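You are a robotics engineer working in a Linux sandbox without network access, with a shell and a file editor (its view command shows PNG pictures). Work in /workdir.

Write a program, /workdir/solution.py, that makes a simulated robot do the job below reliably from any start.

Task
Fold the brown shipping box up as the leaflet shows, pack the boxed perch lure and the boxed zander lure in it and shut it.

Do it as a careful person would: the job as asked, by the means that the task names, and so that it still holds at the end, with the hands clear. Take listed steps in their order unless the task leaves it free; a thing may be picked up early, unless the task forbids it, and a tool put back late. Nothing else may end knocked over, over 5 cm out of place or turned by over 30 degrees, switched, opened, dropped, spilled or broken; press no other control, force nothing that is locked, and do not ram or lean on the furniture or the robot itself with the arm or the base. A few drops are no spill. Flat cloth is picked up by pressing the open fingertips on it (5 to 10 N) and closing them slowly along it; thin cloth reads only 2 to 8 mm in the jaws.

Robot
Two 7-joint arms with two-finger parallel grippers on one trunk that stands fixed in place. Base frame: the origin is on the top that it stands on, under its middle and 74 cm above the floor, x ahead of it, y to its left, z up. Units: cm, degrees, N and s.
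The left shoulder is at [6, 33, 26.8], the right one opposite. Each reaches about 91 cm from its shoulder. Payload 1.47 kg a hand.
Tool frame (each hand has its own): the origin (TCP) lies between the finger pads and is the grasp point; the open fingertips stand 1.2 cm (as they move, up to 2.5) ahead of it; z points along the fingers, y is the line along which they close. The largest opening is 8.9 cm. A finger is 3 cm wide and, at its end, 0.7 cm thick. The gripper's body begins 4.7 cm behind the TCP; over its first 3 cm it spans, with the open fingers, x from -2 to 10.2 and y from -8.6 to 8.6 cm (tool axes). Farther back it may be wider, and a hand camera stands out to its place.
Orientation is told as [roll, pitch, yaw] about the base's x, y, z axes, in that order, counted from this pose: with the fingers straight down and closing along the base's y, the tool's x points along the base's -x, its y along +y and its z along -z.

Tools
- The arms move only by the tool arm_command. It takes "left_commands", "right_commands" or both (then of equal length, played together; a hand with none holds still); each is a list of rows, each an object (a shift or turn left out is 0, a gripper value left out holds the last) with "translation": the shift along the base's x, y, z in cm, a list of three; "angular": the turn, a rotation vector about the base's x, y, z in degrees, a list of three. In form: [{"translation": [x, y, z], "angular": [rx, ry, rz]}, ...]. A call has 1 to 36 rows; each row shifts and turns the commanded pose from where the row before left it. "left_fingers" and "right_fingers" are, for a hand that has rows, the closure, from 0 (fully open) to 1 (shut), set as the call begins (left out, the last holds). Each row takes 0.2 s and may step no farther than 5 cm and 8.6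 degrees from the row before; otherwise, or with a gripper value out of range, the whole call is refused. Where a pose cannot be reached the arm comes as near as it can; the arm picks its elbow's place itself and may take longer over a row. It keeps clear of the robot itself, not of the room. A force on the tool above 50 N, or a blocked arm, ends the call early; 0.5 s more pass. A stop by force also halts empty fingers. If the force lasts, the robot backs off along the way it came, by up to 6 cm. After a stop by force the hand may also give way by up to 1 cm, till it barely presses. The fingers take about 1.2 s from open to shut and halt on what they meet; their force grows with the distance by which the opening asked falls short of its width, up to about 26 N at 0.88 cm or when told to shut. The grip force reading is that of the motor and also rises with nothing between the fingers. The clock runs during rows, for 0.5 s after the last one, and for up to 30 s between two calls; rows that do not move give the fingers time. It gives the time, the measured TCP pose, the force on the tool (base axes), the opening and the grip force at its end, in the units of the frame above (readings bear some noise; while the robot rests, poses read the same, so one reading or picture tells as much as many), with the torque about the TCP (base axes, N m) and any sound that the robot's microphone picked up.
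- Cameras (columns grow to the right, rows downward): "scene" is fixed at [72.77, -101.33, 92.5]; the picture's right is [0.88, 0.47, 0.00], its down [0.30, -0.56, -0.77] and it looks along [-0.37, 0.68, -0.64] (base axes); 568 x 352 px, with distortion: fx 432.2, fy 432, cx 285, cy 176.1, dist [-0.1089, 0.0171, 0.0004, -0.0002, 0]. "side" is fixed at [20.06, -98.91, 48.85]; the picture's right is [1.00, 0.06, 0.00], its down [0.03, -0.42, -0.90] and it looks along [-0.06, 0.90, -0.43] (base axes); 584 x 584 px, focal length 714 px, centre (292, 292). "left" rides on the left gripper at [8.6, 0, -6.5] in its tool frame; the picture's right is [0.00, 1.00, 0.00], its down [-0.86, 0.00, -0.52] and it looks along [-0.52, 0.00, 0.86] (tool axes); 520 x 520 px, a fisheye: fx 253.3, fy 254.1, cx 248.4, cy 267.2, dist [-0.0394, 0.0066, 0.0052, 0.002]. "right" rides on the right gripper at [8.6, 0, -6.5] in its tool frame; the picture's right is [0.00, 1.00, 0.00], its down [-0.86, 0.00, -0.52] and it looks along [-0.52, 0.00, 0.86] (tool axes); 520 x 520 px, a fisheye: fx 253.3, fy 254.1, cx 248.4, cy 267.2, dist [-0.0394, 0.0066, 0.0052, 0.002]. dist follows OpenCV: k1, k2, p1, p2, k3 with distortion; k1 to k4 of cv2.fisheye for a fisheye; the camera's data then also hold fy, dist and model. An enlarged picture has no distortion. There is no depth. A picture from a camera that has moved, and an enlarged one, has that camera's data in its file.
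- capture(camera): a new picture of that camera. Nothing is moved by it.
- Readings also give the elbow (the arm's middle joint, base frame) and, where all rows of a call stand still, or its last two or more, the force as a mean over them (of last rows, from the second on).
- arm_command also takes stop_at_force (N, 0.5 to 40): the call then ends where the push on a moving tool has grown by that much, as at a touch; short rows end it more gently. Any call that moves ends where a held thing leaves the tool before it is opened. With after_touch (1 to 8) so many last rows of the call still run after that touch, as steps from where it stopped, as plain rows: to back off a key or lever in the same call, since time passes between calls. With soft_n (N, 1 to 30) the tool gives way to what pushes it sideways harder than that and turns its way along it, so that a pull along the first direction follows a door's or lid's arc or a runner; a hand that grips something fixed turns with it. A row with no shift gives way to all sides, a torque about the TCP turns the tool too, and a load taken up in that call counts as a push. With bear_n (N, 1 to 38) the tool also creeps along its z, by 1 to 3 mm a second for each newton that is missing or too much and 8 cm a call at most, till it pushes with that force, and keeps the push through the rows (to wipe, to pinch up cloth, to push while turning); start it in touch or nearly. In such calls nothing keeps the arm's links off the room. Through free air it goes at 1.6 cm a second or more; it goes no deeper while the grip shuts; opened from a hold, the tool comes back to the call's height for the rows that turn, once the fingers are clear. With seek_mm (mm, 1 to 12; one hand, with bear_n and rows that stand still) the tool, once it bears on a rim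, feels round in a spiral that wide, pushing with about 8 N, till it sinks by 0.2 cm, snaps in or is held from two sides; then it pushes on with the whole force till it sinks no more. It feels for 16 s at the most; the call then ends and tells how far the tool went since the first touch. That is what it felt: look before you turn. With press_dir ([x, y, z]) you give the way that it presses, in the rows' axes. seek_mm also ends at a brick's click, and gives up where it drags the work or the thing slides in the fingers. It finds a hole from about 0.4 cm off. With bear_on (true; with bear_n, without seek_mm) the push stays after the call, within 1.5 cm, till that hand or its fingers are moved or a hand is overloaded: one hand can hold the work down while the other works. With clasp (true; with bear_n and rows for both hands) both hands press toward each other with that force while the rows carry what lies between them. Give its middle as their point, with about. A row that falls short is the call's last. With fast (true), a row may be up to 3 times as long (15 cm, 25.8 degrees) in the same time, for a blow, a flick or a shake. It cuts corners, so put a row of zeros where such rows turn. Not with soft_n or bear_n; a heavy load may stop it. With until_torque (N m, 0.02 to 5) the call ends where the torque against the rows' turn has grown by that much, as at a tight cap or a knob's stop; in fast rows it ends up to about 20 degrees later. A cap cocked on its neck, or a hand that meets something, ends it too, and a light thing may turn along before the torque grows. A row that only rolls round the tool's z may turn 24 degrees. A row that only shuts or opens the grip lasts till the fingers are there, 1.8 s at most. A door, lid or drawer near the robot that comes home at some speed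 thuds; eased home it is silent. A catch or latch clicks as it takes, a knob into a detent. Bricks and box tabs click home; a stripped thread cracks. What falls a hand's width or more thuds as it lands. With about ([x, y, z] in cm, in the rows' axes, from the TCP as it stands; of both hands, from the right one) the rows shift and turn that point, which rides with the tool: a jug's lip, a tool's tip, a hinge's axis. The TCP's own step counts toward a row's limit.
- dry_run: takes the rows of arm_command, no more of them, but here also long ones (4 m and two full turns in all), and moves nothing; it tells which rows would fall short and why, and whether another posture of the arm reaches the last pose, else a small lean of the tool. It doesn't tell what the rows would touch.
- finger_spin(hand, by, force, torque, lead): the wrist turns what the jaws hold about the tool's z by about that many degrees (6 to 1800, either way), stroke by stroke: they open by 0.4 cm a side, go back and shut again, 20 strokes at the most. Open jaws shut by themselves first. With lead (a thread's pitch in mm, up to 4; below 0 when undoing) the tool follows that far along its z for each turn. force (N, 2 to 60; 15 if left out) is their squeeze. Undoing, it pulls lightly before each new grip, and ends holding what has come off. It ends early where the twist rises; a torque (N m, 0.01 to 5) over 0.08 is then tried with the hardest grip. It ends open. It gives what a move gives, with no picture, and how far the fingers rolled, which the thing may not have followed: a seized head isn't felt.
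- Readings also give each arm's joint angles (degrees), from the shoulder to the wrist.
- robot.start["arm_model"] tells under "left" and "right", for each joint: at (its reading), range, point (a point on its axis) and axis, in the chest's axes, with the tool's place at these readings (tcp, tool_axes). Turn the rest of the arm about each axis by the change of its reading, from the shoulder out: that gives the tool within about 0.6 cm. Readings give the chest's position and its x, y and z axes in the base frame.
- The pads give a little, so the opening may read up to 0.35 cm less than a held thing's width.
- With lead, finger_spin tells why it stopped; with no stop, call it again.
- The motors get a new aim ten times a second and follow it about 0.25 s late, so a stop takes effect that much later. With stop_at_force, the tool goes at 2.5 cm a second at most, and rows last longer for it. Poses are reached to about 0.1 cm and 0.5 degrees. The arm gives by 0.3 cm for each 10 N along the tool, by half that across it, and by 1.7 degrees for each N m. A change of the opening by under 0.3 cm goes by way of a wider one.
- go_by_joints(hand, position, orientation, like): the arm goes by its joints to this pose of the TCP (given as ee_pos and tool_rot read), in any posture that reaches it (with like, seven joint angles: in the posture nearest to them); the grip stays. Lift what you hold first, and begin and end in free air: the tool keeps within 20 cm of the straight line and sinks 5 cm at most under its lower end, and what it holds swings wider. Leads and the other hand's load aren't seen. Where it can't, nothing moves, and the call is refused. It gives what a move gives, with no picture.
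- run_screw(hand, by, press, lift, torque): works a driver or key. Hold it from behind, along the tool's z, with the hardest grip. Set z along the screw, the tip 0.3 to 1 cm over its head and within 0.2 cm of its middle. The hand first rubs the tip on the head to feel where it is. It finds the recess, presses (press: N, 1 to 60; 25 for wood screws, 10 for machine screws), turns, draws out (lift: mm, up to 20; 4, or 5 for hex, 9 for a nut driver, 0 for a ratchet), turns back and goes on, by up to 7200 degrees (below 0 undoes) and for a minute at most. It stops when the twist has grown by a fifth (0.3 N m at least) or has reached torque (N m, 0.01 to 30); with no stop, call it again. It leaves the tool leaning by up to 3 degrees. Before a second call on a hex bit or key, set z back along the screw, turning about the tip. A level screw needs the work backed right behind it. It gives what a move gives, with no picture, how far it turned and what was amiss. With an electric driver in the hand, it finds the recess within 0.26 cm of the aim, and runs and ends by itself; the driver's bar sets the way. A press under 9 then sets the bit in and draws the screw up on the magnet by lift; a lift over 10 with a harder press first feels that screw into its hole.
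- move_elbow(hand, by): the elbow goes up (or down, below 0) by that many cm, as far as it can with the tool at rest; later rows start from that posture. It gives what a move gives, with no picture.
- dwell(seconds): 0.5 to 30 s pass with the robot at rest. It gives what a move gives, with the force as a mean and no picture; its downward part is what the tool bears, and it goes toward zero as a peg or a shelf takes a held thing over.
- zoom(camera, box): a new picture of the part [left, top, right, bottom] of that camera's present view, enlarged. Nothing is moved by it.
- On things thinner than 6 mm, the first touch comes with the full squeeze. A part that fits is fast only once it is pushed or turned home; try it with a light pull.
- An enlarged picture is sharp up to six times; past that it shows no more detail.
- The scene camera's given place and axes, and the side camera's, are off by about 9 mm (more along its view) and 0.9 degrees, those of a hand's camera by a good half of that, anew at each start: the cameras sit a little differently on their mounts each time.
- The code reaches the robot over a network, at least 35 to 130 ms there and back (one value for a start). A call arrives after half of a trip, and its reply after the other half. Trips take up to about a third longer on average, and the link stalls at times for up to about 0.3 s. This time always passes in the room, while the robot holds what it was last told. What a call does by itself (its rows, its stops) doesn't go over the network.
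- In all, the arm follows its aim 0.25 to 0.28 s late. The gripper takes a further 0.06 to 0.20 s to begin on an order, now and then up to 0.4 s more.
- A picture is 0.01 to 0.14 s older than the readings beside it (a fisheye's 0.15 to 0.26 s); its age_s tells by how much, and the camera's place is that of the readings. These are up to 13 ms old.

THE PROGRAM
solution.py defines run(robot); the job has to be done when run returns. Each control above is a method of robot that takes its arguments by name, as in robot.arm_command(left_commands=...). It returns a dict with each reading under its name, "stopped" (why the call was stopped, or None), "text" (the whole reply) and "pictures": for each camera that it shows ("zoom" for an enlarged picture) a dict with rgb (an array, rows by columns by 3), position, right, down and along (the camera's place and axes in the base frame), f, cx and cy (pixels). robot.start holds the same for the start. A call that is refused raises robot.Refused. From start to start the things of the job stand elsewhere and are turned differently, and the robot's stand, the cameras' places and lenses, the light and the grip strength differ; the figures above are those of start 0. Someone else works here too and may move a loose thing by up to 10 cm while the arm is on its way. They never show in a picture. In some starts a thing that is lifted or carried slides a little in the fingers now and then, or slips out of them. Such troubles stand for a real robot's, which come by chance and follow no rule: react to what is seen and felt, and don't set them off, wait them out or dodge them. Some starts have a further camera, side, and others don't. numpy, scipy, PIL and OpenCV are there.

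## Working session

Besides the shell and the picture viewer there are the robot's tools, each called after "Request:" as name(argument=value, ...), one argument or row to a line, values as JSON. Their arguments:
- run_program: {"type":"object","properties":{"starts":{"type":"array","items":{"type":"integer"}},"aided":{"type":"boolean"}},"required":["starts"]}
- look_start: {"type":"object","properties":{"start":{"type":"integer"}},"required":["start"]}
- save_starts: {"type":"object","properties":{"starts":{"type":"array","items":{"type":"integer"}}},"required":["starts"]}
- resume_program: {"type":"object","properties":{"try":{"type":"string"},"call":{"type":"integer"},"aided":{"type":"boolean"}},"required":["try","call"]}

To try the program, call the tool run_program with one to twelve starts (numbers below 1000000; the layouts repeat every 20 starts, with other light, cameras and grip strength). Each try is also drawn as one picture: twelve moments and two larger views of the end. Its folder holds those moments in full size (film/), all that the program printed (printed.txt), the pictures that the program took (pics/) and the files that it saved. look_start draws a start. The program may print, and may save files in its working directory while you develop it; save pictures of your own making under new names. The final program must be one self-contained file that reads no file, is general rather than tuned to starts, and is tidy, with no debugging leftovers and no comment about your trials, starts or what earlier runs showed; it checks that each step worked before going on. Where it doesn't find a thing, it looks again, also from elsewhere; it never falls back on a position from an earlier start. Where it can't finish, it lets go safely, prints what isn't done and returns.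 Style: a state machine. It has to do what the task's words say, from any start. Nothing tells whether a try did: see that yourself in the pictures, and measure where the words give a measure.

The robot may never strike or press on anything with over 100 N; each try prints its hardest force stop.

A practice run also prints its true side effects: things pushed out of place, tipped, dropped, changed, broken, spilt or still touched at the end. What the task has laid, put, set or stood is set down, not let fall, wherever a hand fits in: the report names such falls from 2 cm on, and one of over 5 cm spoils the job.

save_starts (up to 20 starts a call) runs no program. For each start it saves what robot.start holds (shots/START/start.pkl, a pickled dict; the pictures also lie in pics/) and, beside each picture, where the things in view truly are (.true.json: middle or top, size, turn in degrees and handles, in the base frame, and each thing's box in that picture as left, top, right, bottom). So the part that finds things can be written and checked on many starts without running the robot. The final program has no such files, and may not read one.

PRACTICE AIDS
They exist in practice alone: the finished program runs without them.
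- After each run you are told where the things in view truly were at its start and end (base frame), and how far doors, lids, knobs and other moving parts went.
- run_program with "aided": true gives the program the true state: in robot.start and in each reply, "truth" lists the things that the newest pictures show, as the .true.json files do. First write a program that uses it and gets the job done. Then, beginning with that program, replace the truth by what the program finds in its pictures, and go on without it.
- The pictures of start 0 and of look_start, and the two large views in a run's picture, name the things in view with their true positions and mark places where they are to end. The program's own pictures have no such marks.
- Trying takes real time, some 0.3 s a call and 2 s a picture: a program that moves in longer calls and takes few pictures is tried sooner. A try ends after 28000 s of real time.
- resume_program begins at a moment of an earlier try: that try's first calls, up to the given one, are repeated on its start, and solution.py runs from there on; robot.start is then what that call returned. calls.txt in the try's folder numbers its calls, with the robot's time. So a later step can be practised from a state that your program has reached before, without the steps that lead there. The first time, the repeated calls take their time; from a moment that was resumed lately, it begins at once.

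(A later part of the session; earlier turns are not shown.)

```bash
cd /workdir/dev/src; cat a*.py b*.py c*.py
```

```text
"""Folds the brown shipping box, packs the perch and the zander lure and shuts the lid.

Lengths are in cm, angles in degrees, forces in N; a pose is a 4 x 4 matrix.
The box's own axes: x to its right side, y to its back wall, z up, from the middle of its floor.
"""
import itertools
import math
from collections import Counter
from contextlib import suppress
from dataclasses import dataclass, field, replace
from functools import partial

import cv2
import numpy as np
from scipy import ndimage, sparse
from scipy.sparse.csgraph import dijkstra
from scipy.spatial import cKDTree
from scipy.spatial.transform import Rotation

X, Y, Z = np.eye(3)


class Setback(Exception):
    """A step did not go as planned; the job looks again and carries on from what it sees."""
    hands = ()


class OutOfReach(Setback):
    """The robot would not take one of these hands where it was sent."""

    def __init__(self, hands):
        super().__init__(f'the {" or ".join(hands)} hand cannot go there')
        self.hands = list(hands)


class Stuck(Exception):
    """The job cannot be finished."""


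# ---------------------------------------------------------------- geometry

def vec(*values):
    return np.array(values, float)


def dot(a, b):
    return np.einsum('...i,...i', a, b)


def length(a):
    return np.sqrt(dot(a, a))


def unit(a):
    return a / (length(a)[..., None] + 1e-12)


def cos_sin(angle):
    return np.cos(np.radians(angle)), np.sin(np.radians(angle))


def wrap(angle):
    return (angle + 180) % 360 - 180


def shift(offset):
    pose = np.tile(np.eye(4), np.shape(offset)[:-1] + (1, 1))
    pose[..., :3, 3] = offset
    return pose


def turn(axis, angle, about=None):
    """The turn(s) by `angle` round a unit axis through `about`."""
    c, s = (np.asarray(v)[..., None, None] for v in cos_sin(angle))
    k = np.zeros((4, 4))
    k[:3, :3] = np.cross(np.eye(3), axis)
    pose = np.eye(4) + s * k + (1 - c) * (k @ k)
    return pose if about is None else shift(about) @ pose @ shift(-about)


def placed(place):
    """The pose(s) of something that lies on the table at (x, y, yaw)."""
    place = np.asarray(place, float)
    return shift(place * (1, 1, 0)) @ turn(Z, place[..., 2])


def apply(pose, points):
    return points @ np.swapaxes(pose[..., :3, :3], -1, -2) + pose[..., None, :3, 3]


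def position(pose):
    return pose[..., :3, 3]


def motion(start, end):
    """The shift and the rotation vector that lead from one pose to another."""
    spin = Rotation.from_matrix(end[..., :3, :3] @ np.swapaxes(start[..., :3, :3], -1, -2))
    return position(end) - position(start), spin.as_rotvec(degrees=True)


def moved(pose, offset, spin):
    result = shift(position(pose) + offset)
    result[..., :3, :3] = Rotation.from_rotvec(spin, degrees=True).as_matrix() @ pose[..., :3, :3]
    return result


def strides(start, end, step, angle):
    """How many moves of at most `step` and `angle` it takes from some poses to others."""
    offset, spin = motion(start, end)
    return max(1, math.ceil(max(length(offset).max() / step, length(spin).max() / angle) - 1e-6))


def filled_in(way, step, angle):
    result = [way[0]]
    for start, end in zip(way, way[1:]):
        (offset, spin), n = motion(start, end), strides(start, end, step, angle)
        result += [moved(start, offset * i / n, spin * i / n) for i in range(1, n + 1)]
    return np.array(result)


def thinned(way, step, angle):
    result = [way[0]]
    for poses in way[1:-1]:
        if strides(result[-1], poses, step, angle) > 1:
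            result.append(poses)
    return np.array(result + [way[-1]])


def side_by_side(ways):
    """Several ways as one list of moments; a way that is shorter stays at its end."""
    return [np.array([way[min(i, len(way) - 1)] for way in ways]) for i in range(max(map(len, ways)))]


def block(xs, ys, zs):
    return vec(*itertools.product(xs, ys, zs))


def segment_distance(points, start, end):
    along = np.clip(dot(points - start, end - start) / dot(end - start, end - start), 0, 1)
    return length(points - start - along[..., None] * (end - start))
# ---------------------------------------------------------------- the robot's shape and reach

SIDE = {'left': 1, 'right': -1}
OTHER = {'left': 'right', 'right': 'left'}
SHOULDER = {hand: vec(6, 33 * side, 26.8) for hand, side in SIDE.items()}
LINKS = vec((0, 0, 0), (0, 0, 29.3), (5.25, 0, 0), (-7.75, 0, 34.25), (0, 0, 0), (-7.6, 0, 9.7), (0, 0, 15))
LOWEST_JOINTS = vec(-170, -110, -170, 55, -170, -90, -170)
HIGHEST_JOINTS = vec(170, 110, 170, 166, 170, 150, 170)
FINGERS_DOWN = np.diag([-1., 1, -1, 1])
WIDEST = 8.9
PAD = 1.55

# Balls that cover the left arm, whose mirror image is the right: (frame, x, y, z, radius).
# Frames 0 to 6 ride on the joints, 7 is the tool.
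BALLS = vec((1, 0, 0, 0, 6.5), (1, 0, -8, 0, 5.2), (1, 0, -8, 10, 4.8), (1, 0, 0, 14, 5.8), (1, 0, 0, 26, 5.5),
            (3, 0, 6, 0, 5.2), (3, 0, -0.5, 0, 5.2), (3, -6.5, 6.5, 8, 4.6), (3, -7.7, 0, 13, 5.5),
            (4, 0, 0, -11, 5.5), (4, 0, 3, 0, 4.5), (4, 0, -3, 0, 4.5), (5, -7.6, 0, 0, 4.5), (5, -7.6, 0, 6, 4.2),
            (7, 0, 0, -15, 4), (7, 0, 2, -11, 3.4), (7, 0, -2, -11, 3.4), (7, 0, 3, -6, 2.8), (7, 0, -3, -6, 2.8),
            (7, -4.4, 0, -10.1, 2.2), (7, 9.2, 0, -8.3, 2.4), (7, 0, 0, -2.5, 2.2), (7, 0, 0, 0.8, 1.7))
BALL_FRAME, RADIUS = BALLS[:, 0].astype(int), BALLS[:, 4]
UPPER_ARM, LOWER_ARM, WRIST_AND_HAND, HAND = slice(0, 5), slice(5, None), slice(10, None), slice(14, None)

# The parts of the robot that never move: (one end, other end, radius).
STAND = [(vec(0, 0, -5), vec(0, 0, 4), 5), (vec(-10, 0, 10), vec(5, 0, 10), 3.2), (vec(0, 0, 10), vec(0, 0, 120), 2),
         (vec(6, 33, -5), vec(6, 33, 18), 6), (vec(6, -33, -5), vec(6, -33, 18), 6)]


def tip_ahead(opening):
    """How far the fingertips stand ahead of the TCP, from the fingers' linkage."""
    angle = math.acos((opening / 2 - 0.9) / 5.5) - math.atan2(4.204, 3.547)
    return 3.547 * math.sin(angle) + 4.204 * math.cos(angle) - 2.99


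def finger(point, out, lean=0, corner=0, tilt=0, opening=0):
    """The tool pose with the fingertips at `point` and the camera toward `out`.

    The hand leans toward `out` by `lean` and is tilted round `out` by `tilt`, which leaves the lower tip at that height;
    `corner` picks the pad's edge that is at the point: -1 away from the camera, 1 toward it.
    """
    pose = np.eye(4)
    pose[:3, :3] = np.column_stack([out, np.cross(-Z, out), -Z])
    tip = vec(corner * PAD, 0, tip_ahead(opening))
    rise = (opening / 2 + 0.68) * abs(cos_sin(tilt)[1])
    return shift(point + rise * Z) @ turn(out, tilt) @ turn(np.cross(Z, out), lean) @ pose @ shift(-tip)


def arm_frames(hand, joints):
    pose, frames = shift(SHOULDER[hand]), []
    for j, link in enumerate(LINKS):
        pose = pose @ turn(Y if j % 2 else -SIDE[hand] * Z, joints[..., j])
        frames.append(pose)
        pose = pose @ shift(link)
    return np.stack(frames + [pose @ turn(Z, 180)], -3)


def tool_pose(hand, joints):
    return arm_frames(hand, joints)[..., 7, :, :]


def arm_balls(hand, joints):
    frames = arm_frames(hand, joints)[..., BALL_FRAME, :3, :]
    return dot(frames[..., :3], BALLS[:, None, 1:4] * (1, SIDE[hand], 1)) + frames[..., 3]


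def joints_for(hand, pose, swivel, wrist, shoulder=-1):
    """The joints for a tool pose, with the elbow swung inboard by `swivel`.

    `wrist` and `shoulder` (1 or -1) pick among the ways to bend these joints; wrist -1 reaches nearer.
    """
    tool_x, tool_z = pose[..., :3, 0], pose[..., :3, 2]
    swivel, wrist, shoulder = (np.asarray(value)[..., None] for value in (swivel, wrist, shoulder))
    flange = position(pose) - 24.7 * tool_z - SHOULDER[hand]
    centre = flange - wrist * 7.6 * unit(flange * (1, 1, 0))
    upper, fore = 29.77, 35.12
    c, s = cos_sin(swivel * SIDE[hand])
    for _ in range(7):
        bend = np.arccos(np.clip((dot(centre, centre) - upper ** 2 - fore ** 2) / (2 * upper * fore), -1, 1))
        elbow = bend + math.radians(22.91)
        rise = (math.radians(10.16) + np.arctan2(fore * np.sin(bend), upper + fore * np.cos(bend)))[..., None]
        line = unit(centre)
        level = unit(np.cross(Z, line))
        y4 = c * level + s * np.cross(line, level)
        up = np.cross(line, y4)
        z5 = line * np.cos(rise - elbow[..., None]) + up * np.sin(rise - elbow[..., None])
        y6 = wrist * unit(np.cross(z5, tool_z))
        x6 = np.cross(y6, tool_z)
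        before, centre = centre, flange + 7.6 * x6
    z3 = line * np.cos(rise) + up * np.sin(rise)
    y2 = shoulder * unit(np.cross(Z, z3))
    sign = -SIDE[hand]
    joints = np.degrees(np.stack([
        sign * np.arctan2(-y2[..., 0], y2[..., 1]), shoulder[..., 0] * np.arccos(np.clip(z3[..., 2], -1, 1)),
        sign * np.arctan2(-dot(y4, np.cross(y2, z3)), dot(y4, y2)), elbow,
        sign * np.arctan2(-dot(y6, np.cross(y4, z5)), dot(y6, y4)), wrist[..., 0] * np.arccos(np.clip(dot(z5, tool_z), -1, 1)),
        sign * np.arctan2(-dot(tool_x, y6), -dot(tool_x, x6))], -1))
    return np.where(length(centre - before)[..., None] < 0.5, joints, 180.)


def postures(hand, pose):
    joints = joints_for(hand, pose, *block((0, 12, 24, 36, 50, 65), (1, -1), (1, -1)).T)
    return joints[joint_room(joints) > 0]


def follow(hand, joints, poses):
    """The joints along the tool's way when the arm turns them as little as it can, for several first postures."""
    way = []
    for n, pose in enumerate(poses):
        for _ in range(0 if n and np.allclose(pose, poses[n - 1]) else 3):
            frames = arm_frames(hand, joints)
            offset, spin = motion(frames[:, 7], pose)
            axes = np.stack([frames[:, j, :3, 1] if j % 2 else -SIDE[hand] * frames[:, j, :3, 2] for j in range(7)], 1)
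            effect = np.concatenate([np.cross(axes, position(frames[:, 7:]) - position(frames[:, :7])), 20 * axes], 2)
            error = np.concatenate([offset, 20 * np.radians(spin)], 1)[..., None]
            change = effect @ np.linalg.solve(effect.transpose(0, 2, 1) @ effect + 0.5 * np.eye(6), error)
            joints = joints + np.degrees(change[..., 0])
        way.append(np.where(length(error[..., 0])[:, None] < 0.6, joints, 180.))
    return np.stack(way, 1)


def joint_room(joints):
    """The room to the nearest joint limit; 3 degrees count as much as 1 cm."""
    return np.minimum(joints - LOWEST_JOINTS, HIGHEST_JOINTS - joints).min(-1) / 3


def wrist_room(joints):
    """The room to a stretched wrist, where the arm follows a way badly."""
    return (np.abs(joints[..., 5]) - 10) / 3


def ball_gaps(balls, others, mine=slice(None), theirs=slice(None)):
    a, b = balls[..., mine, :], others[..., theirs, :]
    squares = dot(a, a)[..., :, None] + dot(b, b)[..., None, :] - 2 * a @ np.swapaxes(b, -1, -2)
    return np.sqrt(np.abs(squares)) - RADIUS[mine, None] - RADIUS[theirs]


def stand_distance(points):
    return np.min([segment_distance(points, start, end) - radius for start, end, radius in STAND], 0)


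def own_room(balls):
    """How clear an arm is of the robot's stand and of itself."""
    stand = (stand_distance(balls[..., LOWER_ARM, :]) - RADIUS[LOWER_ARM]).min(-1)
    return np.minimum(stand, ball_gaps(balls, balls, WRIST_AND_HAND, UPPER_ARM).min((-1, -2))) - 1


def mutual_room(balls, others, together):
    """How clear the arms are of each other. Hands that work `together` have ways laid out to miss each other."""
    gaps = ball_gaps(balls, others) - 1.5
    if together:
        gaps[..., HAND.start - 2:, HAND.start - 2:] = np.inf
    return gaps.min((-1, -2))


# ---------------------------------------------------------------- driving the robot

class Hands:
    """Sends moves as poses and keeps the latest readings."""

    def __init__(self, robot):
        self.robot = robot
        self.reading = robot.start
        self.heard = ''
        self.aim = {hand: self.pose(hand) for hand in SIDE}

    def pose(self, hand):
        pose = shift(vec(*self.reading[hand + '_ee_pos']))
        pose[:3, :3] = Rotation.from_euler('xyz', self.reading[hand + '_tool_rot'], degrees=True).as_matrix()
        return pose @ FINGERS_DOWN

    def joints(self, hand):
        return vec(*self.reading[hand + '_joint angles'])

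    def force(self, hand):
        return vec(*self.reading[hand + '_force'])

    def opening(self, hand):
        return float(np.clip(self.reading[hand + '_opening'], 0, WIDEST))

    def call(self, tool, **arguments):
        try:
            reply = getattr(self.robot, tool)(**arguments)
        except self.robot.Refused as refusal:
            if 'hand' in arguments:
                raise OutOfReach([arguments['hand']]) from None
            raise Setback(f'{tool} was refused: {refusal}') from None
        if 'left_ee_pos' in reply:
            self.reading = reply
        self.heard += str(reply.get('heard') or '')
        return reply

    @staticmethod
    def rows(way):
        return [{'translation': offset.tolist(), 'angular': spin.tolist()} for offset, spin in zip(*motion(way[:-1], way[1:]))]

    def check_reach(self, ways):
        """Asks the robot whether the hands can go these ways."""
        some = {hand: way[np.linspace(0, len(way) - 1, min(len(way), 36)).astype(int)] for hand, way in ways.items()}
        reply = self.call('dry_run', **{hand + '_commands': self.rows(np.array([self.aim[hand], *way])) for hand, way in some.items()})
        short = [hand for hand in ways if f'{hand} hand would fall short' in reply['text']]
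        if short:
            raise OutOfReach(short)

    def move(self, ways, step=3., angle=8., opening=None, rest=0, **options):
        """Plays the hands' lists of poses together. Returns whether a touch that was asked for ended it."""
        moments = filled_in(side_by_side([[self.aim[hand], *way] for hand, way in ways.items()]), step, angle)
        rows = {hand: self.rows(way) + [{'translation': [0, 0, 0]}] * rest for hand, way in zip(ways, moments.swapaxes(0, 1))}
        fingers = {hand + '_fingers': 1 - width / WIDEST for hand, width in (opening or {}).items()}
        for first in range(0, max(map(len, rows.values())), 36):
            commands = {hand + '_commands': listed[first:first + 36] for hand, listed in rows.items()}
            reply = self.call('arm_command', **commands, **(fingers if first == 0 else {}), **options)
            short = 'out of reach' in reply['text']
            if short or reply['stopped']:
                self.aim.update({hand: self.pose(hand) for hand in ways})
                if short:
                    raise OutOfReach(ways)
                if 'stop_at_force' not in options or 'blocked' in reply['stopped']:
                    raise Setback(reply['stopped'])
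                return True
        self.aim.update({hand: self.pose(hand) if 'bear_n' in options else way[-1] for hand, way in ways.items()})
        return False

    def open(self, widths):
        """Sets the fingers of the hands that are not that wide open already."""
        widths = {hand: width for hand, width in widths.items() if abs(width - self.opening(hand)) > 0.3}
        if widths:
            self.move({hand: [self.aim[hand]] for hand in widths}, opening=widths, rest=4)

    def jump(self, hand, joints, pose=None):
        """Goes straight by the joints."""
        pose = tool_pose(hand, joints) if pose is None else pose
        angles = Rotation.from_matrix((pose @ FINGERS_DOWN)[:3, :3]).as_euler('xyz', degrees=True)
        reply = self.call('go_by_joints', hand=hand, position=position(pose).tolist(),
                          orientation=angles.tolist(), like=joints.tolist())
        self.aim[hand] = self.pose(hand) if reply['stopped'] else pose
        if reply['stopped']:
            raise Setback(reply['stopped'])

    def wait(self, seconds):
        self.call('dwell', seconds=seconds)
        self.aim.update({hand: self.pose(hand) for hand in SIDE if length(self.force(hand)) < 2.5})
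# ---------------------------------------------------------------- the room and ways through it

MAP_CORNER, MAP_SHAPE = vec(-45, -90), (125, 181)
MAP = np.stack([*np.indices(MAP_SHAPE) + MAP_CORNER[:, None, None], np.zeros(MAP_SHAPE)], -1)
TALL, LOW = 28, 3


def signed_distance(inside):
    """For each map cell, how far it lies outside the marked cells."""
    if not inside.any():
        return np.full(MAP_SHAPE, 100.)
    return np.where(inside, 0.5 - ndimage.distance_transform_edt(inside), ndimage.distance_transform_edt(~inside) - 0.5)


def cells_at(points):
    cells = np.zeros(MAP_SHAPE, bool)
    cells[tuple(np.clip(np.round(points[:, :2] - MAP_CORNER), 0, np.subtract(MAP_SHAPE, 1)).astype(int).T)] = True
    return cells


def on_map(values, points):
    cells = np.moveaxis(points[..., :2] - MAP_CORNER, -1, 0)
    return ndimage.map_coordinates(values, cells.reshape(2, -1), order=1, mode='nearest').reshape(cells.shape[1:])


class Room:
    """Distances to the table's edge, to walls and shelves, to the tall leaflet and to the low board with the lures."""

    def __init__(self, hands):
        self.off_table = np.full(MAP_SHAPE, -100.)
        self.tall, self.low = signed_distance(MAP[..., 0] > 49), np.full(MAP_SHAPE, 100.)
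        self.span = [max(45, np.max(side * arm_balls(hand, hands.joints(hand))[1:, 1] + RADIUS[1:] - 1)) for hand, side in SIDE.items()]
        self.enclose(*self.span)

    def enclose(self, left, right, furniture=False):
        x, y = MAP[..., 0], MAP[..., 1]
        self.walls = signed_distance((y > left) | (y < -right) | (x < -23) | furniture)

    def clearance(self, balls, picking=False):
        balls, radius = balls[..., 1:, :], RADIUS[1:]
        z = balls[..., 2]
        room = np.minimum(on_map(self.walls, balls), np.maximum(on_map(self.tall, balls), z - TALL) - 1.5)
        low = np.maximum(on_map(self.low, balls), z - LOW) - 0.7
        if picking:
            low[..., -2:] = np.inf
        return (np.minimum(room, low) - radius).min(-1)


def straight_enough(hand, start, end):
    """Whether the robot takes this move by the joints as it is, without a way round of its own."""
    way = position(tool_pose(hand, np.linspace(start, end, 12)))
    return segment_distance(way, way[0], way[-1] + 1e-3).max() < 15 and way[:, 2].min() > min(way[[0, -1], 2]) - 3.5


def route(start, goal, clearance):
    """Joint waypoints from start to goal that keep clear, by two points on the way at most; None if there are none."""
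    lacking = np.minimum(clearance(np.array([start, goal])), 0)

    def free(starts, ends):
        (starts, ends), live = np.broadcast_arrays(starts, ends), np.arange(max(len(starts), len(ends)))
        for steps in (1, 5, 30):
            joints = starts[live] + np.linspace(1, 0, steps, endpoint=False)[:, None, None] * (ends - starts)[live]
            nearness = np.clip(1.3 - length(joints[..., None, :] - (start, goal)) / 40, 0, 1)
            live = live[(clearance(joints) > nearness @ lacking - 0.3).all((0, 2))] if len(live) else live
        return live

    if len(free(start[None], goal[None])):
        return [goal]
    random = np.random.default_rng(0)
    for spread in (8, 16, 25, 35, 50):
        vias = start + random.uniform(0, 1, (200, 1)) * (goal - start) + random.normal(0, spread, (200, 7))
        a, b = (vias[part.ravel()] for part in np.meshgrid(free(start[None], vias), free(goal[None], vias)))
        shortest = np.argsort(length(a - start) + length(b - a) + length(goal - b) + 40 * (a != b).any(1))[:200]
        for n in shortest[free(a[shortest], b[shortest])]:
            return [a[n], b[n], goal][int(np.array_equal(a[n], b[n])):]
    return None


def travel(hands, hand, waypoints, pose):
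    legs = [hands.joints(hand), *waypoints]
    while len(legs) > 1:
        if straight_enough(hand, legs[0], legs[1]):
            legs.pop(0)
            hands.jump(hand, legs[0], pose if len(legs) == 1 else None)
        else:
            legs.insert(1, (legs[0] + legs[1]) / 2)
```

```bash
cd /workdir/dev/src; cat d*.py e*.py f*.py
```

```text
# ---------------------------------------------------------------- the box and the lures

class Shape:
    """Flat convex panels, each given as (parent, outline) and hinged on its outline's first edge."""

    def __init__(self, panels, height, thickness):
        self.names = list(panels)
        self.parents = [self.names.index(parent or name) for name, (parent, _) in panels.items()]
        self.outlines = [vec(*[(x, y, height) for x, y in outline]) for _, outline in panels.values()]
        self.height, self.thickness = height, thickness
        self.inward = [self.inward_normals(outline) for outline in self.outlines]
        self.rims = [self.spaced(outline, 1.5)[0] for outline in self.outlines]
        marks = [self.edge_marks(i) for i in range(len(panels))]
        self.marks, self.tangents, self.hinged = (np.concatenate(part) for part in zip(*marks))
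        self.owner = np.repeat(np.arange(len(panels)), [len(part[0]) for part in marks])

    @staticmethod
    def inward_normals(outline):
        normals = unit(np.cross(Z, np.roll(outline, -1, 0) - outline))
        return normals * np.sign(dot(normals, outline.mean(0) - outline))[:, None]

    @staticmethod
    def spaced(outline, gap, phase=0.):
        """Points along an outline, with the direction and the number of their edge."""
        edges = np.roll(outline, -1, 0) - outline
        counts = np.maximum(np.round(length(edges) / gap), 1).astype(int)
        edge = np.repeat(np.arange(len(outline)), counts)
        shares = np.concatenate([(np.arange(n) + phase) / n for n in counts])
        return outline[edge] + shares[:, None] * edges[edge], unit(edges)[edge], edge

    def edge_marks(self, i):
        points, tangents, edge = self.spaced(self.outlines[i], 0.8, 0.5)
        keep = np.ones(len(points), bool)
        for child, parent in enumerate(self.parents):
            if parent == i != child:
                keep &= segment_distance(points, *self.outlines[child][:2]) > 0.2
        return points[keep], tangents[keep], (edge[keep] == 0) & (i > 0)

    def frames(self, angles):
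        """Each panel's pose, for points given as on the flat blank."""
        frames = [np.eye(4)]
        for i, name in enumerate(self.names[1:], 1):
            fold = turn(np.cross(self.inward[i][0], Z), angles[name], self.outlines[i][0]) if angles.get(name) else np.eye(4)
            frames.append(frames[self.parents[i]] @ fold)
        return np.array(frames)

    def covers(self, i, points, margin=0.):
        return (dot(points[..., None, :] - self.outlines[i], self.inward[i]) > -margin).all(-1)

    def surface(self, angles, gap=2.5):
        """Points spread over all panels, and the panel of each."""
        points, owners = [], []
        for i, frame in enumerate(self.frames(angles)):
            low, high = self.outlines[i].min(0), self.outlines[i].max(0)
            grid = block(*[np.linspace(low[k] + 0.3, high[k] - 0.3, round((high - low)[k] / gap) + 1) for k in (0, 1)], low[2:])
            points.append(apply(frame, grid[self.covers(i, grid)]))
            owners += [i] * len(points[-1])
        return np.concatenate(points), np.array(owners)


def band(half_width, near, far):
    return [(-half_width, near), (half_width, near), (half_width, far), (-half_width, far)]


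def mirrored(outline, across, along=1):
    return [(x * across, y * along) for x, y in outline]


ACROSS = {'right': 1, 'left': -1}
ALONG = {'front': -1, 'back': 1}
BLANK = Shape({
    'floor': (None, band(9.4, -6.65, 6.65)),
    **{f'{side} side': ('floor', mirrored([(9.4, -6.3), (9.4, 6.3), (15.5, 6.3), (15.5, -6.3)], u))
       for side, u in ACROSS.items()},
    **{f'{side} {end} ear': (f'{side} side', mirrored([(9.7, 6.3), (15.4, 6.3), (15.4, 10.8), (14.55, 12.25), (9.7, 12.25)], u, v))
       for side, u in ACROSS.items() for end, v in ALONG.items()},
    'front wall': ('floor', band(9.5, -6.65, -12.75)),
    'wall top': ('front wall', band(9.1, -12.75, -13.45)),
    'inner wall': ('wall top', [(-9.1, -13.45), (9.1, -13.45), (8.85, -19.45), (-8.85, -19.45)]),
    'back wall': ('floor', band(9.5, 6.65, 12.75)),
    'lid': ('back wall', band(8.97, 12.75, 25.05)),
    'flap': ('lid', [(-8.3, 25.05), (8.3, 25.05), (7.3, 30.3), (-7.3, 30.3)]),
    **{f'{side} wing': ('lid', mirrored([(8.97, 24.3), (8.97, 13.35), (10.2, 13.6), (11.5, 14.6), (12.8, 16.2), (13.7, 17.8),
                                         (14.25, 19.5), (14.25, 22.2)], u)) for side, u in ACROSS.items()},
}, height=0.15, thickness=0.3)

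# A lure lies in a clear case on a coloured card; the card is what the cameras see.
CASE = vec(14.5, 4.8, 2)
CARD = Shape({'card': (None, band(7.1, -2.25, 2.25))}, height=0.2, thickness=0)
BOARD = Shape({'board': (None, band(9.5, -13.5, 13.5))}, height=0.5, thickness=1)
BOARD_TOP = 0.9


@dataclass
class Thing:
    """Where a thing lies (x, y, yaw), on what height, and how far its panels are folded."""
    name: str
    shape: Shape
    place: np.ndarray = None
    level: float = 0.
    angles: dict = field(default_factory=dict)

    @property
    def pose(self):
        return shift(self.level * Z) @ placed(self.place)

    def frames(self):
        return self.pose @ self.shape.frames(self.angles)

    def footprint(self, margin=0.):
        """The map cells under the thing."""
        return ndimage.distance_transform_edt(~cells_at(apply(self.pose, self.shape.surface(self.angles, 0.6)[0]))) <= margin

    def changed(self, place=None, **angles):
        return replace(self, place=self.place if place is None else place, angles={**self.angles, **angles})
# ---------------------------------------------------------------- seeing

# A thing's colour next to the table's, as tests that must all hold: weights of log red, green and blue, and a least sum.
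# The box is brown, the perch lure's card green and the zander lure's yellow.
TINTS = {'table': vec((-1, 0, 1, -0.16)), 'box': vec((1, 0, -1, 0.22)),
         'perch': vec((-1, 1.6, -0.6, 0.14), (-3, 3, 0, -0.15)),
         'zander': vec((-0.9, 1.9, -1, 0.19), (4, -4, 0, 0.16))}

# How well an outline must agree with the pictures to be taken at all, and to be taken without a further search.
LIKELY, SURE = 0.3, 0.65


def robot_blobs(hands, viewer):
    """Balls (centre, radius) that cover what the robot may hide from a hand's camera."""
    links = [(start, end, radius + 0.8) for start, end, radius in STAND]
    for hand in SIDE:
        joints = position(arm_frames(hand, hands.joints(hand)))
        links += [(joints[a], joints[b], radius) for a, b, radius in ((0, 2, 8), (2, 4, 8.5), (4, 6, 6))
                  if hand != viewer or a == 0]
        half, tip = hands.opening(hand) / 2, tip_ahead(hands.opening(hand))
        parts = [((0, 0, -15), (0, 0, -7), 5.5), ((-4, 0, -10), (9, 0, -8.5), 3)] if hand != viewer else []
        for side in (1, -1):
            parts += [((x, side * (half + 0.5), tip - 0.6), (x, side * (half + 0.8), tip - 4), 1.15) for x in (-1, 0, 1)]
            parts += [((0, side * (half + 1), tip - 4.6), (0, side * (half + 3.8), tip - 6.4), 2),
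                      ((0, side * (half + 3.8), tip - 6.4), (0, 0, -5), 2)]
        links += [(*apply(hands.pose(hand), vec(start, end)), radius) for start, end, radius in parts]
    return [(centre, radius) for start, end, radius in links
            for centre in np.linspace(np.maximum(start, (-99, -99, 0)), end, 2 + int(2 * length(end - start) / radius))]


class Picture:
    """A hand camera's picture in log colours, with a mask of what the robot does not hide."""

    def __init__(self, shot, hand, hands, eyes):
        self.shot, self.hand, self.eyes = shot, hand, eyes
        self.mount = shift(vec(*shot['position']))
        self.mount[:3, :3] = np.column_stack([shot['right'], shot['down'], shot['along']])
        self.logs = np.log(cv2.GaussianBlur(np.asarray(shot['rgb'], np.float32), (0, 0), 0.7) + 4)
        self.bright, self.tints = self.logs.mean(2), {}
        clear = (self.bright > math.log(13)).astype(np.uint8)
        clear[int(shot['cy'] + 0.6 * shot['f']):] = 0
        centres, radii = map(np.array, zip(*robot_blobs(hands, hand)))
        pixels, ahead = self.project(centres)
        distances = length(centres - position(self.mount))
        for pixel, distance, radius in zip(pixels[ahead], distances[ahead], radii[ahead]):
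            size = shot['f'] * math.asin(min(radius / distance, 0.6))
            cv2.circle(clear, np.round(pixel).astype(int).tolist(), round(size), 0, -1)
        self.clear = cv2.erode(clear, np.ones((7, 7)), borderValue=0)

    @property
    def pose(self):
        error = self.eyes.errors[self.hand]
        return self.mount @ moved(np.eye(4), error[:3], error[3:])

    def project(self, points, pose=None):
        pose = self.pose if pose is None else pose
        local = (points - position(pose)) @ pose[:3, :3]
        sideways = length(local[..., :2]) + 1e-9
        angle = np.arctan2(sideways, local[..., 2])
        spread = angle * np.polyval([*self.shot['dist'][::-1], 1], np.minimum(angle, 1.4) ** 2) / sideways
        scale, centre = vec(self.shot['f'], self.shot['fy']), vec(self.shot['cx'], self.shot['cy'])
        return centre + scale * local[..., :2] * spread[..., None], angle < 1.45

    @staticmethod
    def sample(image, pixels):
        rows_and_columns = [pixels[..., 1].ravel(), pixels[..., 0].ravel()]
        return ndimage.map_coordinates(image, rows_and_columns, np.float32, order=1).reshape(pixels.shape[:-1])

    def at(self, image, points):
        """The image's values where these points show, and whether they show."""
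        pixels, ahead = self.project(points)
        return self.sample(image, pixels), ahead & (self.sample(self.clear, pixels) > 0.5)

    def tint(self, name):
        """Above 0 where the colour is the thing's."""
        if name not in self.tints:
            colours = self.logs - self.eyes.table_colour[self.hand]
            self.tints[name] = np.min([colours @ test[:3] - test[3] for test in TINTS[name]], 0)
        return self.tints[name]

    def silhouette(self, thing):
        mask = np.zeros(self.clear.shape, np.uint8)
        for frame, rim in zip(thing.frames(), thing.shape.rims):
            pixels, ahead = self.project(apply(frame, rim))
            if ahead.sum() > 2:
                cv2.fillPoly(mask, [np.round(pixels[ahead] * 16).astype(np.int32)], 1, shift=4)
        return mask


def in_sight(thing, points, eye):
    """Whether none of the thing's panels lies between the eye and each point."""
    free = np.ones(len(points), bool)
    for i, frame in enumerate(np.linalg.inv(thing.frames())):
        start, rays = apply(frame, points), apply(frame, eye[None]) - apply(frame, points)
        share = (thing.shape.height - start[:, 2]) / (rays[:, 2] + 1e-9)
        between = (share * length(rays) > 0.4) & (share < 1)
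        free[between] &= ~thing.shape.covers(i, (start + share[:, None] * rays)[between], 0.1)
    return free


class Edges:
    """A thing's edges as one picture should show them, and how strongly it shows edges beside each."""
    OFFSETS = np.linspace(-1, 1, 41)

    def __init__(self, thing, picture, reach):
        shape, eye = thing.shape, position(picture.pose)
        frames = thing.frames()
        points = dot(frames[shape.owner, :3, :3], shape.marks[:, None]) + position(frames[shape.owner])
        tangents = dot(frames[shape.owner, :3, :3], shape.tangents[:, None])
        creased = np.array([abs(thing.angles.get(name, 0)) > 15 for name in shape.names])[shape.owner] | ~shape.hinged
        self.marks = np.flatnonzero(creased & picture.at(picture.clear, points)[1] & in_sight(thing, points, eye))
        points, tangents, owner = points[self.marks], tangents[self.marks], shape.owner[self.marks]
        across = unit(np.cross(tangents, points - eye))
        self.pixels = picture.project(points)[0]
        along = picture.project(points + 0.25 * tangents)[0] - self.pixels
        self.normals = unit(along[:, ::-1] * (1, -1))
        self.scale = np.abs(dot(picture.project(points + 0.1 * across)[0] - self.pixels, self.normals)) * 10
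        self.share = np.minimum(length(along) * 4 / self.scale, 1)

        # Against the table an edge shows as a step in colour; against card or the brown floor, as a change of brightness.
        covered = picture.silhouette(thing)
        probe = self.normals * (2 + 0.3 * self.scale[:, None])
        self.outward = np.round(picture.sample(covered, self.pixels - probe) - picture.sample(covered, self.pixels + probe))
        neighbour = np.where(shape.hinged[self.marks], np.array(shape.parents)[owner], owner)
        bulge = np.maximum(*[np.abs(dot(frames[i, :3, 2], across)) for i in (owner, neighbour)])
        self.rim = self.outward * bulge * shape.thickness / 2 * self.scale
        self.steps = self.OFFSETS * np.maximum(reach * self.scale, 2.5)[:, None]
        line = self.pixels[:, None] + (self.rim[:, None] + self.steps)[..., None] * self.normals[:, None]
        strip = line + np.multiply.outer([-1, 0, 1], along)[:, :, None]
        tints, brights = ([picture.sample(image, strip + side * self.normals[:, None]).mean(0) for side in (-half, half)]
                          for image, half in ((picture.tint(thing.name), 1.5), (picture.bright, 1)))
        colour, shade = self.outward[:, None] * (tints[0] - tints[1]) / 0.1, np.abs(brights[0] - brights[1]) / 0.05
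        beyond = picture.sample(picture.tint(thing.name), line[np.arange(len(line)), 20 + 20 * self.outward.astype(int)])
        self.coloured = (self.outward != 0) & ((beyond < 0) | (thing.shape is not BLANK))
        self.strength = np.where(self.coloured[:, None], colour, shade * (np.minimum(*tints) > -0.05)) * picture.sample(picture.clear, line)

    def matches(self):
        """Each edge's distance in pixels from the best edge in the picture, and how far that is to be trusted."""
        best = np.argmax(np.sqrt(np.maximum(self.strength, 0)) * (1 - 0.4 * self.OFFSETS ** 2), 1)
        peak = self.strength[np.arange(len(best)), best]
        near = np.abs(self.steps - self.steps[np.arange(len(best)), best, None]) < 3
        weights = np.maximum(self.strength - 0.6 * peak[:, None], 0) * near + 1e-9
        trust = np.clip(peak - 0.7, 0, 1) * self.share * np.where(self.coloured, 1, 0.25)
        return (weights * self.steps).sum(1) / weights.sum(1), trust * (best > 0) * (best < len(self.OFFSETS) - 1)

    def agreement(self):
        """For each edge, from -1 if the picture shows none near to 1 if it shows a clear one."""
        return np.clip((self.strength * (1 - 0.5 * self.OFFSETS ** 2)).max(1) - 1, -1, 1) * self.share


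class Eyes:
    """Takes pictures, fits the things to them and learns on the way how the cameras sit on their mounts."""

    def __init__(self, hands, room):
        self.hands, self.room = hands, room
        self.errors = {hand: np.zeros(6) for hand in SIDE}
        self.certainty = np.diag(np.tile(1 / 0.4 ** 2, 12))
        self.table_colour = {}

    def look(self, *cameras):
        self.hands.wait(0.5)
        return [Picture(self.hands.call('capture', camera=hand)['pictures'][hand], hand, self.hands, self) for hand in cameras or SIDE]

    def learn_table_colour(self, pictures):
        """The table is the least red of what lies round the robot's feet."""
        for hand in SIDE:
            colours = []
            for picture in (picture for picture in pictures if picture.hand == hand):
                pixels, ahead = picture.project(block(range(-4, 27), range(-36, 37), [0]))
                pixels = pixels[ahead & (picture.sample(picture.clear, pixels) > 0.5)].astype(int)
                colours.append(picture.logs[pixels[:, 1], pixels[:, 0]])
            colours = np.concatenate(colours)
            warmth = colours[:, 0] - colours[:, 2]
            self.table_colour[hand] = np.median(colours[np.abs(warmth - np.percentile(warmth, 15)) < 0.05], 0)

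    def evidence(self, name, pictures, height):
        """A map of how much the pictures show of a thing's colour at that height: from -1 (none) to 1, and 0 where hidden."""
        seen = [picture.at(np.clip(picture.tint(name) * 15, -1, 1), MAP + height * Z) for picture in pictures]
        return sum(values * shown for values, shown in seen) / np.maximum(sum(shown * 1 for _, shown in seen), 1)

    def fit(self, thing, pictures, free=(), reaches=(1.2, 0.7, 0.4, 0.4), learn=False):
        """The thing, moved and with its `free` panels turned so that its edges lie on those in the pictures."""
        count = 4 + len(free)
        size = count + 12 + 6 * len(pictures)
        firmness = 0.5 if thing.shape is CARD else 1e6
        prior = np.diag(np.r_[[0.01] * 3, firmness, [0.02] * len(free), [0] * 12, np.tile([100] * 3 + [50] * 3, len(pictures))])
        prior[count:count + 12, count:count + 12] = self.certainty + (0 if learn else 1e6) * np.eye(12)
        total = np.zeros(size)

        def altered(change):
            angles = {name: thing.angles.get(name, 0) + change[4 + k] for k, name in enumerate(free)}
            return replace(thing.changed(thing.place + change[:3], **angles), level=thing.level + change[3])

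        def marks(change):
            frames = altered(change).frames()[thing.shape.owner]
            return dot(frames[:, :3, :3], thing.shape.marks[:, None]) + position(frames)

        for reach in reaches:
            points = marks(np.zeros(count))
            nudged = [marks(0.05 * step) for step in np.eye(count)]
            slopes, misses, trusts = [], [], []
            for n, picture in enumerate(pictures):
                edges = Edges(thing, picture, reach)
                seen = [picture.project(each[edges.marks])[0] for each in nudged]
                seen += [picture.project(points[edges.marks], picture.pose @ moved(np.eye(4), step[:3], step[3:]))[0] for step in 0.05 * np.eye(6)]
                effect = dot(np.array(seen) - edges.pixels, edges.normals).T / 0.05
                slope = np.zeros((len(effect), size))
                slope[:, :count] = effect[:, :count]
                for first in (count + 6 * list(SIDE).index(picture.hand), count + 12 + 6 * n):
                    slope[:, first:first + 6] = effect[:, count:]
                slopes.append(slope)
                miss, trust = edges.matches()
                misses.append(miss)
                trusts.append(trust)
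            slope, miss, trust = map(np.concatenate, (slopes, misses, trusts))
            change = np.zeros(size)
            for tolerance in np.geomspace(6 * reach, 0.8, 6):
                weights = trust / (1 + ((miss - slope @ change) / tolerance) ** 2) ** 2
                normal = slope.T * weights @ slope + prior
                change = np.linalg.solve(normal, slope.T * weights @ miss - prior @ total)
            thing = altered(change)
            total[:count + 12] += change[:count + 12]
            for k, hand in enumerate(SIDE):
                self.errors[hand] = self.errors[hand] + change[count + 6 * k:count + 6 * k + 6]
        if learn:
            self.certainty = np.linalg.inv(np.linalg.inv(normal)[count:count + 12, count:count + 12])
        return thing

    def quality(self, thing, pictures):
        """How well the thing's outline agrees with the pictures, from -1 to 1, and on how many points that rests."""
        edges = [Edges(thing, picture, 0.35) for picture in pictures]
        agreement = np.concatenate([each.agreement()[each.outward != 0] for each in edges])
        return agreement.sum() / (sum(each.share[each.outward != 0].sum() for each in edges) + 5), len(agreement)

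    def measure(self, thing, pictures, states):
        """The thing as it is believed to be or in one of these states, whichever explains the pictures best.

        Also gives its lead over the states that differ much from it.
        """
        options = [thing, *(thing.changed(**state) for state in states)]
        scores = np.array([self.likeness(option, pictures) for option in options])
        angles = np.array([[option.angles.get(panel, 0) for panel in states[0]] for option in options])
        best = np.argmax(scores - np.minimum(np.abs(angles - angles[0]).max(1) / 8, 2))
        lead = scores[best] - scores[np.abs(angles - angles[best]).max(1) > 20].max()
        return self.fit(options[best], pictures, [panel for panel in states[0] if panel != 'wall top'], (0.7, 0.4, 0.3)), lead

    @staticmethod
    def likeness(thing, pictures):
        """How well the pictures show the thing's edges, less how much they show of other colours within its outline."""
        score = 0
        for picture in pictures:
            foreign = np.clip(-picture.tint(thing.name) * 15, 0, 1) * picture.clear
            pixels_per_cm = picture.shot['f'] / length(position(picture.pose) - position(thing.pose))
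            score += Edges(thing, picture, 0.4).agreement().sum() - (foreign * picture.silhouette(thing)).sum() / pixels_per_cm ** 2
        return score

    def find(self, thing, pictures):
        """The thing near its last place or else anywhere; None if the pictures do not show it."""
        raised = [panel for panel, angle in thing.angles.items() if abs(angle) > 10 and panel != 'wall top']
        found = self.fit(thing, pictures, raised)
        if self.quality(found, pictures)[0] < SURE:
            found = self.best([found, *self.search(thing, pictures)], pictures)
        elif thing.shape is BLANK:
            found = self.fit(found, pictures, raised, (0.4, 0.3), learn=True)
        return found and replace(found, angles=dict(thing.angles))

    def best(self, things, pictures):
        qualities = [self.quality(thing, pictures) for thing in things]
        scores = [quality * count * (quality > LIKELY) for quality, count in qualities]
        return things[np.argmax(scores)] if any(scores) else None

    def search(self, thing, pictures, allowed=True):
        """The thing at the few places on the `allowed` map cells where the pictures show most of its colour."""
        width = np.ptp(np.concatenate(thing.shape.outlines)[:, 0 if thing.shape is not CARD else 1])
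        points = thing.shape.surface(thing.angles, 3 if thing.shape is BLANK else 1.2)[0]
        if thing.shape is BOARD:
            points = points[~BOARD.covers(0, points, -2)]
        points = points + thing.level * Z
        heights, levels = np.unique(np.round(points[:, 2] / 1.5) * 1.5, return_inverse=True)
        evidence = np.array([self.evidence(thing.name, pictures, height) for height in heights])
        evidence -= ndimage.grey_opening(evidence, (1, int(width) + 4, int(width) + 4))
        evidence = np.pad(evidence * allowed, ((0, 0), (40, 40), (40, 40)))
        yaws = np.arange(0, 360 if thing.shape is BLANK else 180, 6)
        scores = np.zeros((len(yaws), *MAP_SHAPE), np.float32)
        for score, yaw in zip(scores, yaws):
            for level, (i, j) in zip(levels, np.round(apply(turn(Z, yaw), points)[:, :2]).astype(int) + 40):
                score += evidence[level, i:i + MAP_SHAPE[0], j:j + MAP_SHAPE[1]]
        peaks = np.argwhere((scores == ndimage.maximum_filter(scores, 7, mode='wrap')) & (scores > max(0.5 * scores.max(), 0)))
        peaks = sorted(peaks, key=lambda peak: -scores[tuple(peak)])[:5]
        return [self.fit(thing.changed(vec(*MAP[i, j, :2], yaws[k])), pictures, reaches=(2, 1.2, 0.7, 0.4)) for k, i, j in peaks]
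# ---------------------------------------------------------------- mapping the table

def disc(radius):
    return cv2.getStructuringElement(cv2.MORPH_ELLIPSE, (2 * radius + 1,) * 2)


def hull(cells):
    result = np.zeros(MAP_SHAPE, np.uint8)
    if cells.any():
        cv2.fillConvexPoly(result, cv2.convexHull(np.argwhere(cells)[:, ::-1].astype(np.int32)), 1)
    return result > 0


def map_table(eyes, pictures, things, walled):
    """The table is the convex patch of its own colour round the robot's feet; the wall at one end looks much like it."""
    bare = ndimage.binary_opening(eyes.evidence('table', pictures, 0) > 0.3, disc(1)) & (walled * MAP[..., 1] < 46)
    feet = segment_distance(MAP, SHOULDER['left'] * (1, 1, 0), SHOULDER['right'] * (1, 1, 0)) < 6
    labels = ndimage.label(bare | feet | things)[0]
    return hull((labels == labels[feet][0]) & (bare | feet))


def map_leaflet(pictures, free):
    """The leaflet stands on, or hides, the largest patch of cells that the pictures show as covered with print."""
    printed = np.zeros(MAP_SHAPE, bool)
    for picture in pictures:
        lines = cv2.dilate(cv2.morphologyEx(picture.bright, cv2.MORPH_BLACKHAT, disc(3)), disc(2))
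        values, shown = picture.at(lines * cv2.erode(picture.clear, disc(4), borderValue=0), MAP)
        printed |= shown & free & (values > 0.17)
    labels, count = ndimage.label(ndimage.binary_dilation(printed, disc(5)))
    sizes = np.bincount(labels[printed], minlength=count + 1)
    return hull(printed & (labels == sizes.argmax()) & (sizes.max() > 60))


def chart(room, eyes, pictures, box, board):
    """Enters the table's edge, the leaflet, the board, the wall and the shelves into the room's maps.

    The board lies at the end of the table that meets the wall. At the other end, shelves stand beside its rear half.
    """
    things, walled = box.footprint(3) | board.footprint(3), np.sign(board.place[1])
    table = map_table(eyes, pictures, things, walled)
    feet = np.min([length((MAP - shoulder)[..., :2]) for shoulder in SHOULDER.values()], 0) < 11
    room.off_table = signed_distance(table)
    middle = ndimage.binary_erosion(table, disc(2)) & (np.abs(MAP[..., 1]) < 44)
    room.tall = signed_distance(map_leaflet(pictures, middle & ~things & ~feet))
    room.low = signed_distance(board.footprint())
    frontward, outward = walled * MAP[..., 0], -walled * MAP[..., 1]
    end = np.median(np.where(table, outward, 0).max(1)[table.any(1)])
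    shelves = (outward > end - 2) & (frontward < frontward[table].max() - 41)
    wall = max(room.span[int(walled < 0)], np.max(-outward[room.low < 0]) + 4.5)
    room.enclose(*(wall, 65)[::int(walled)], shelves)
```

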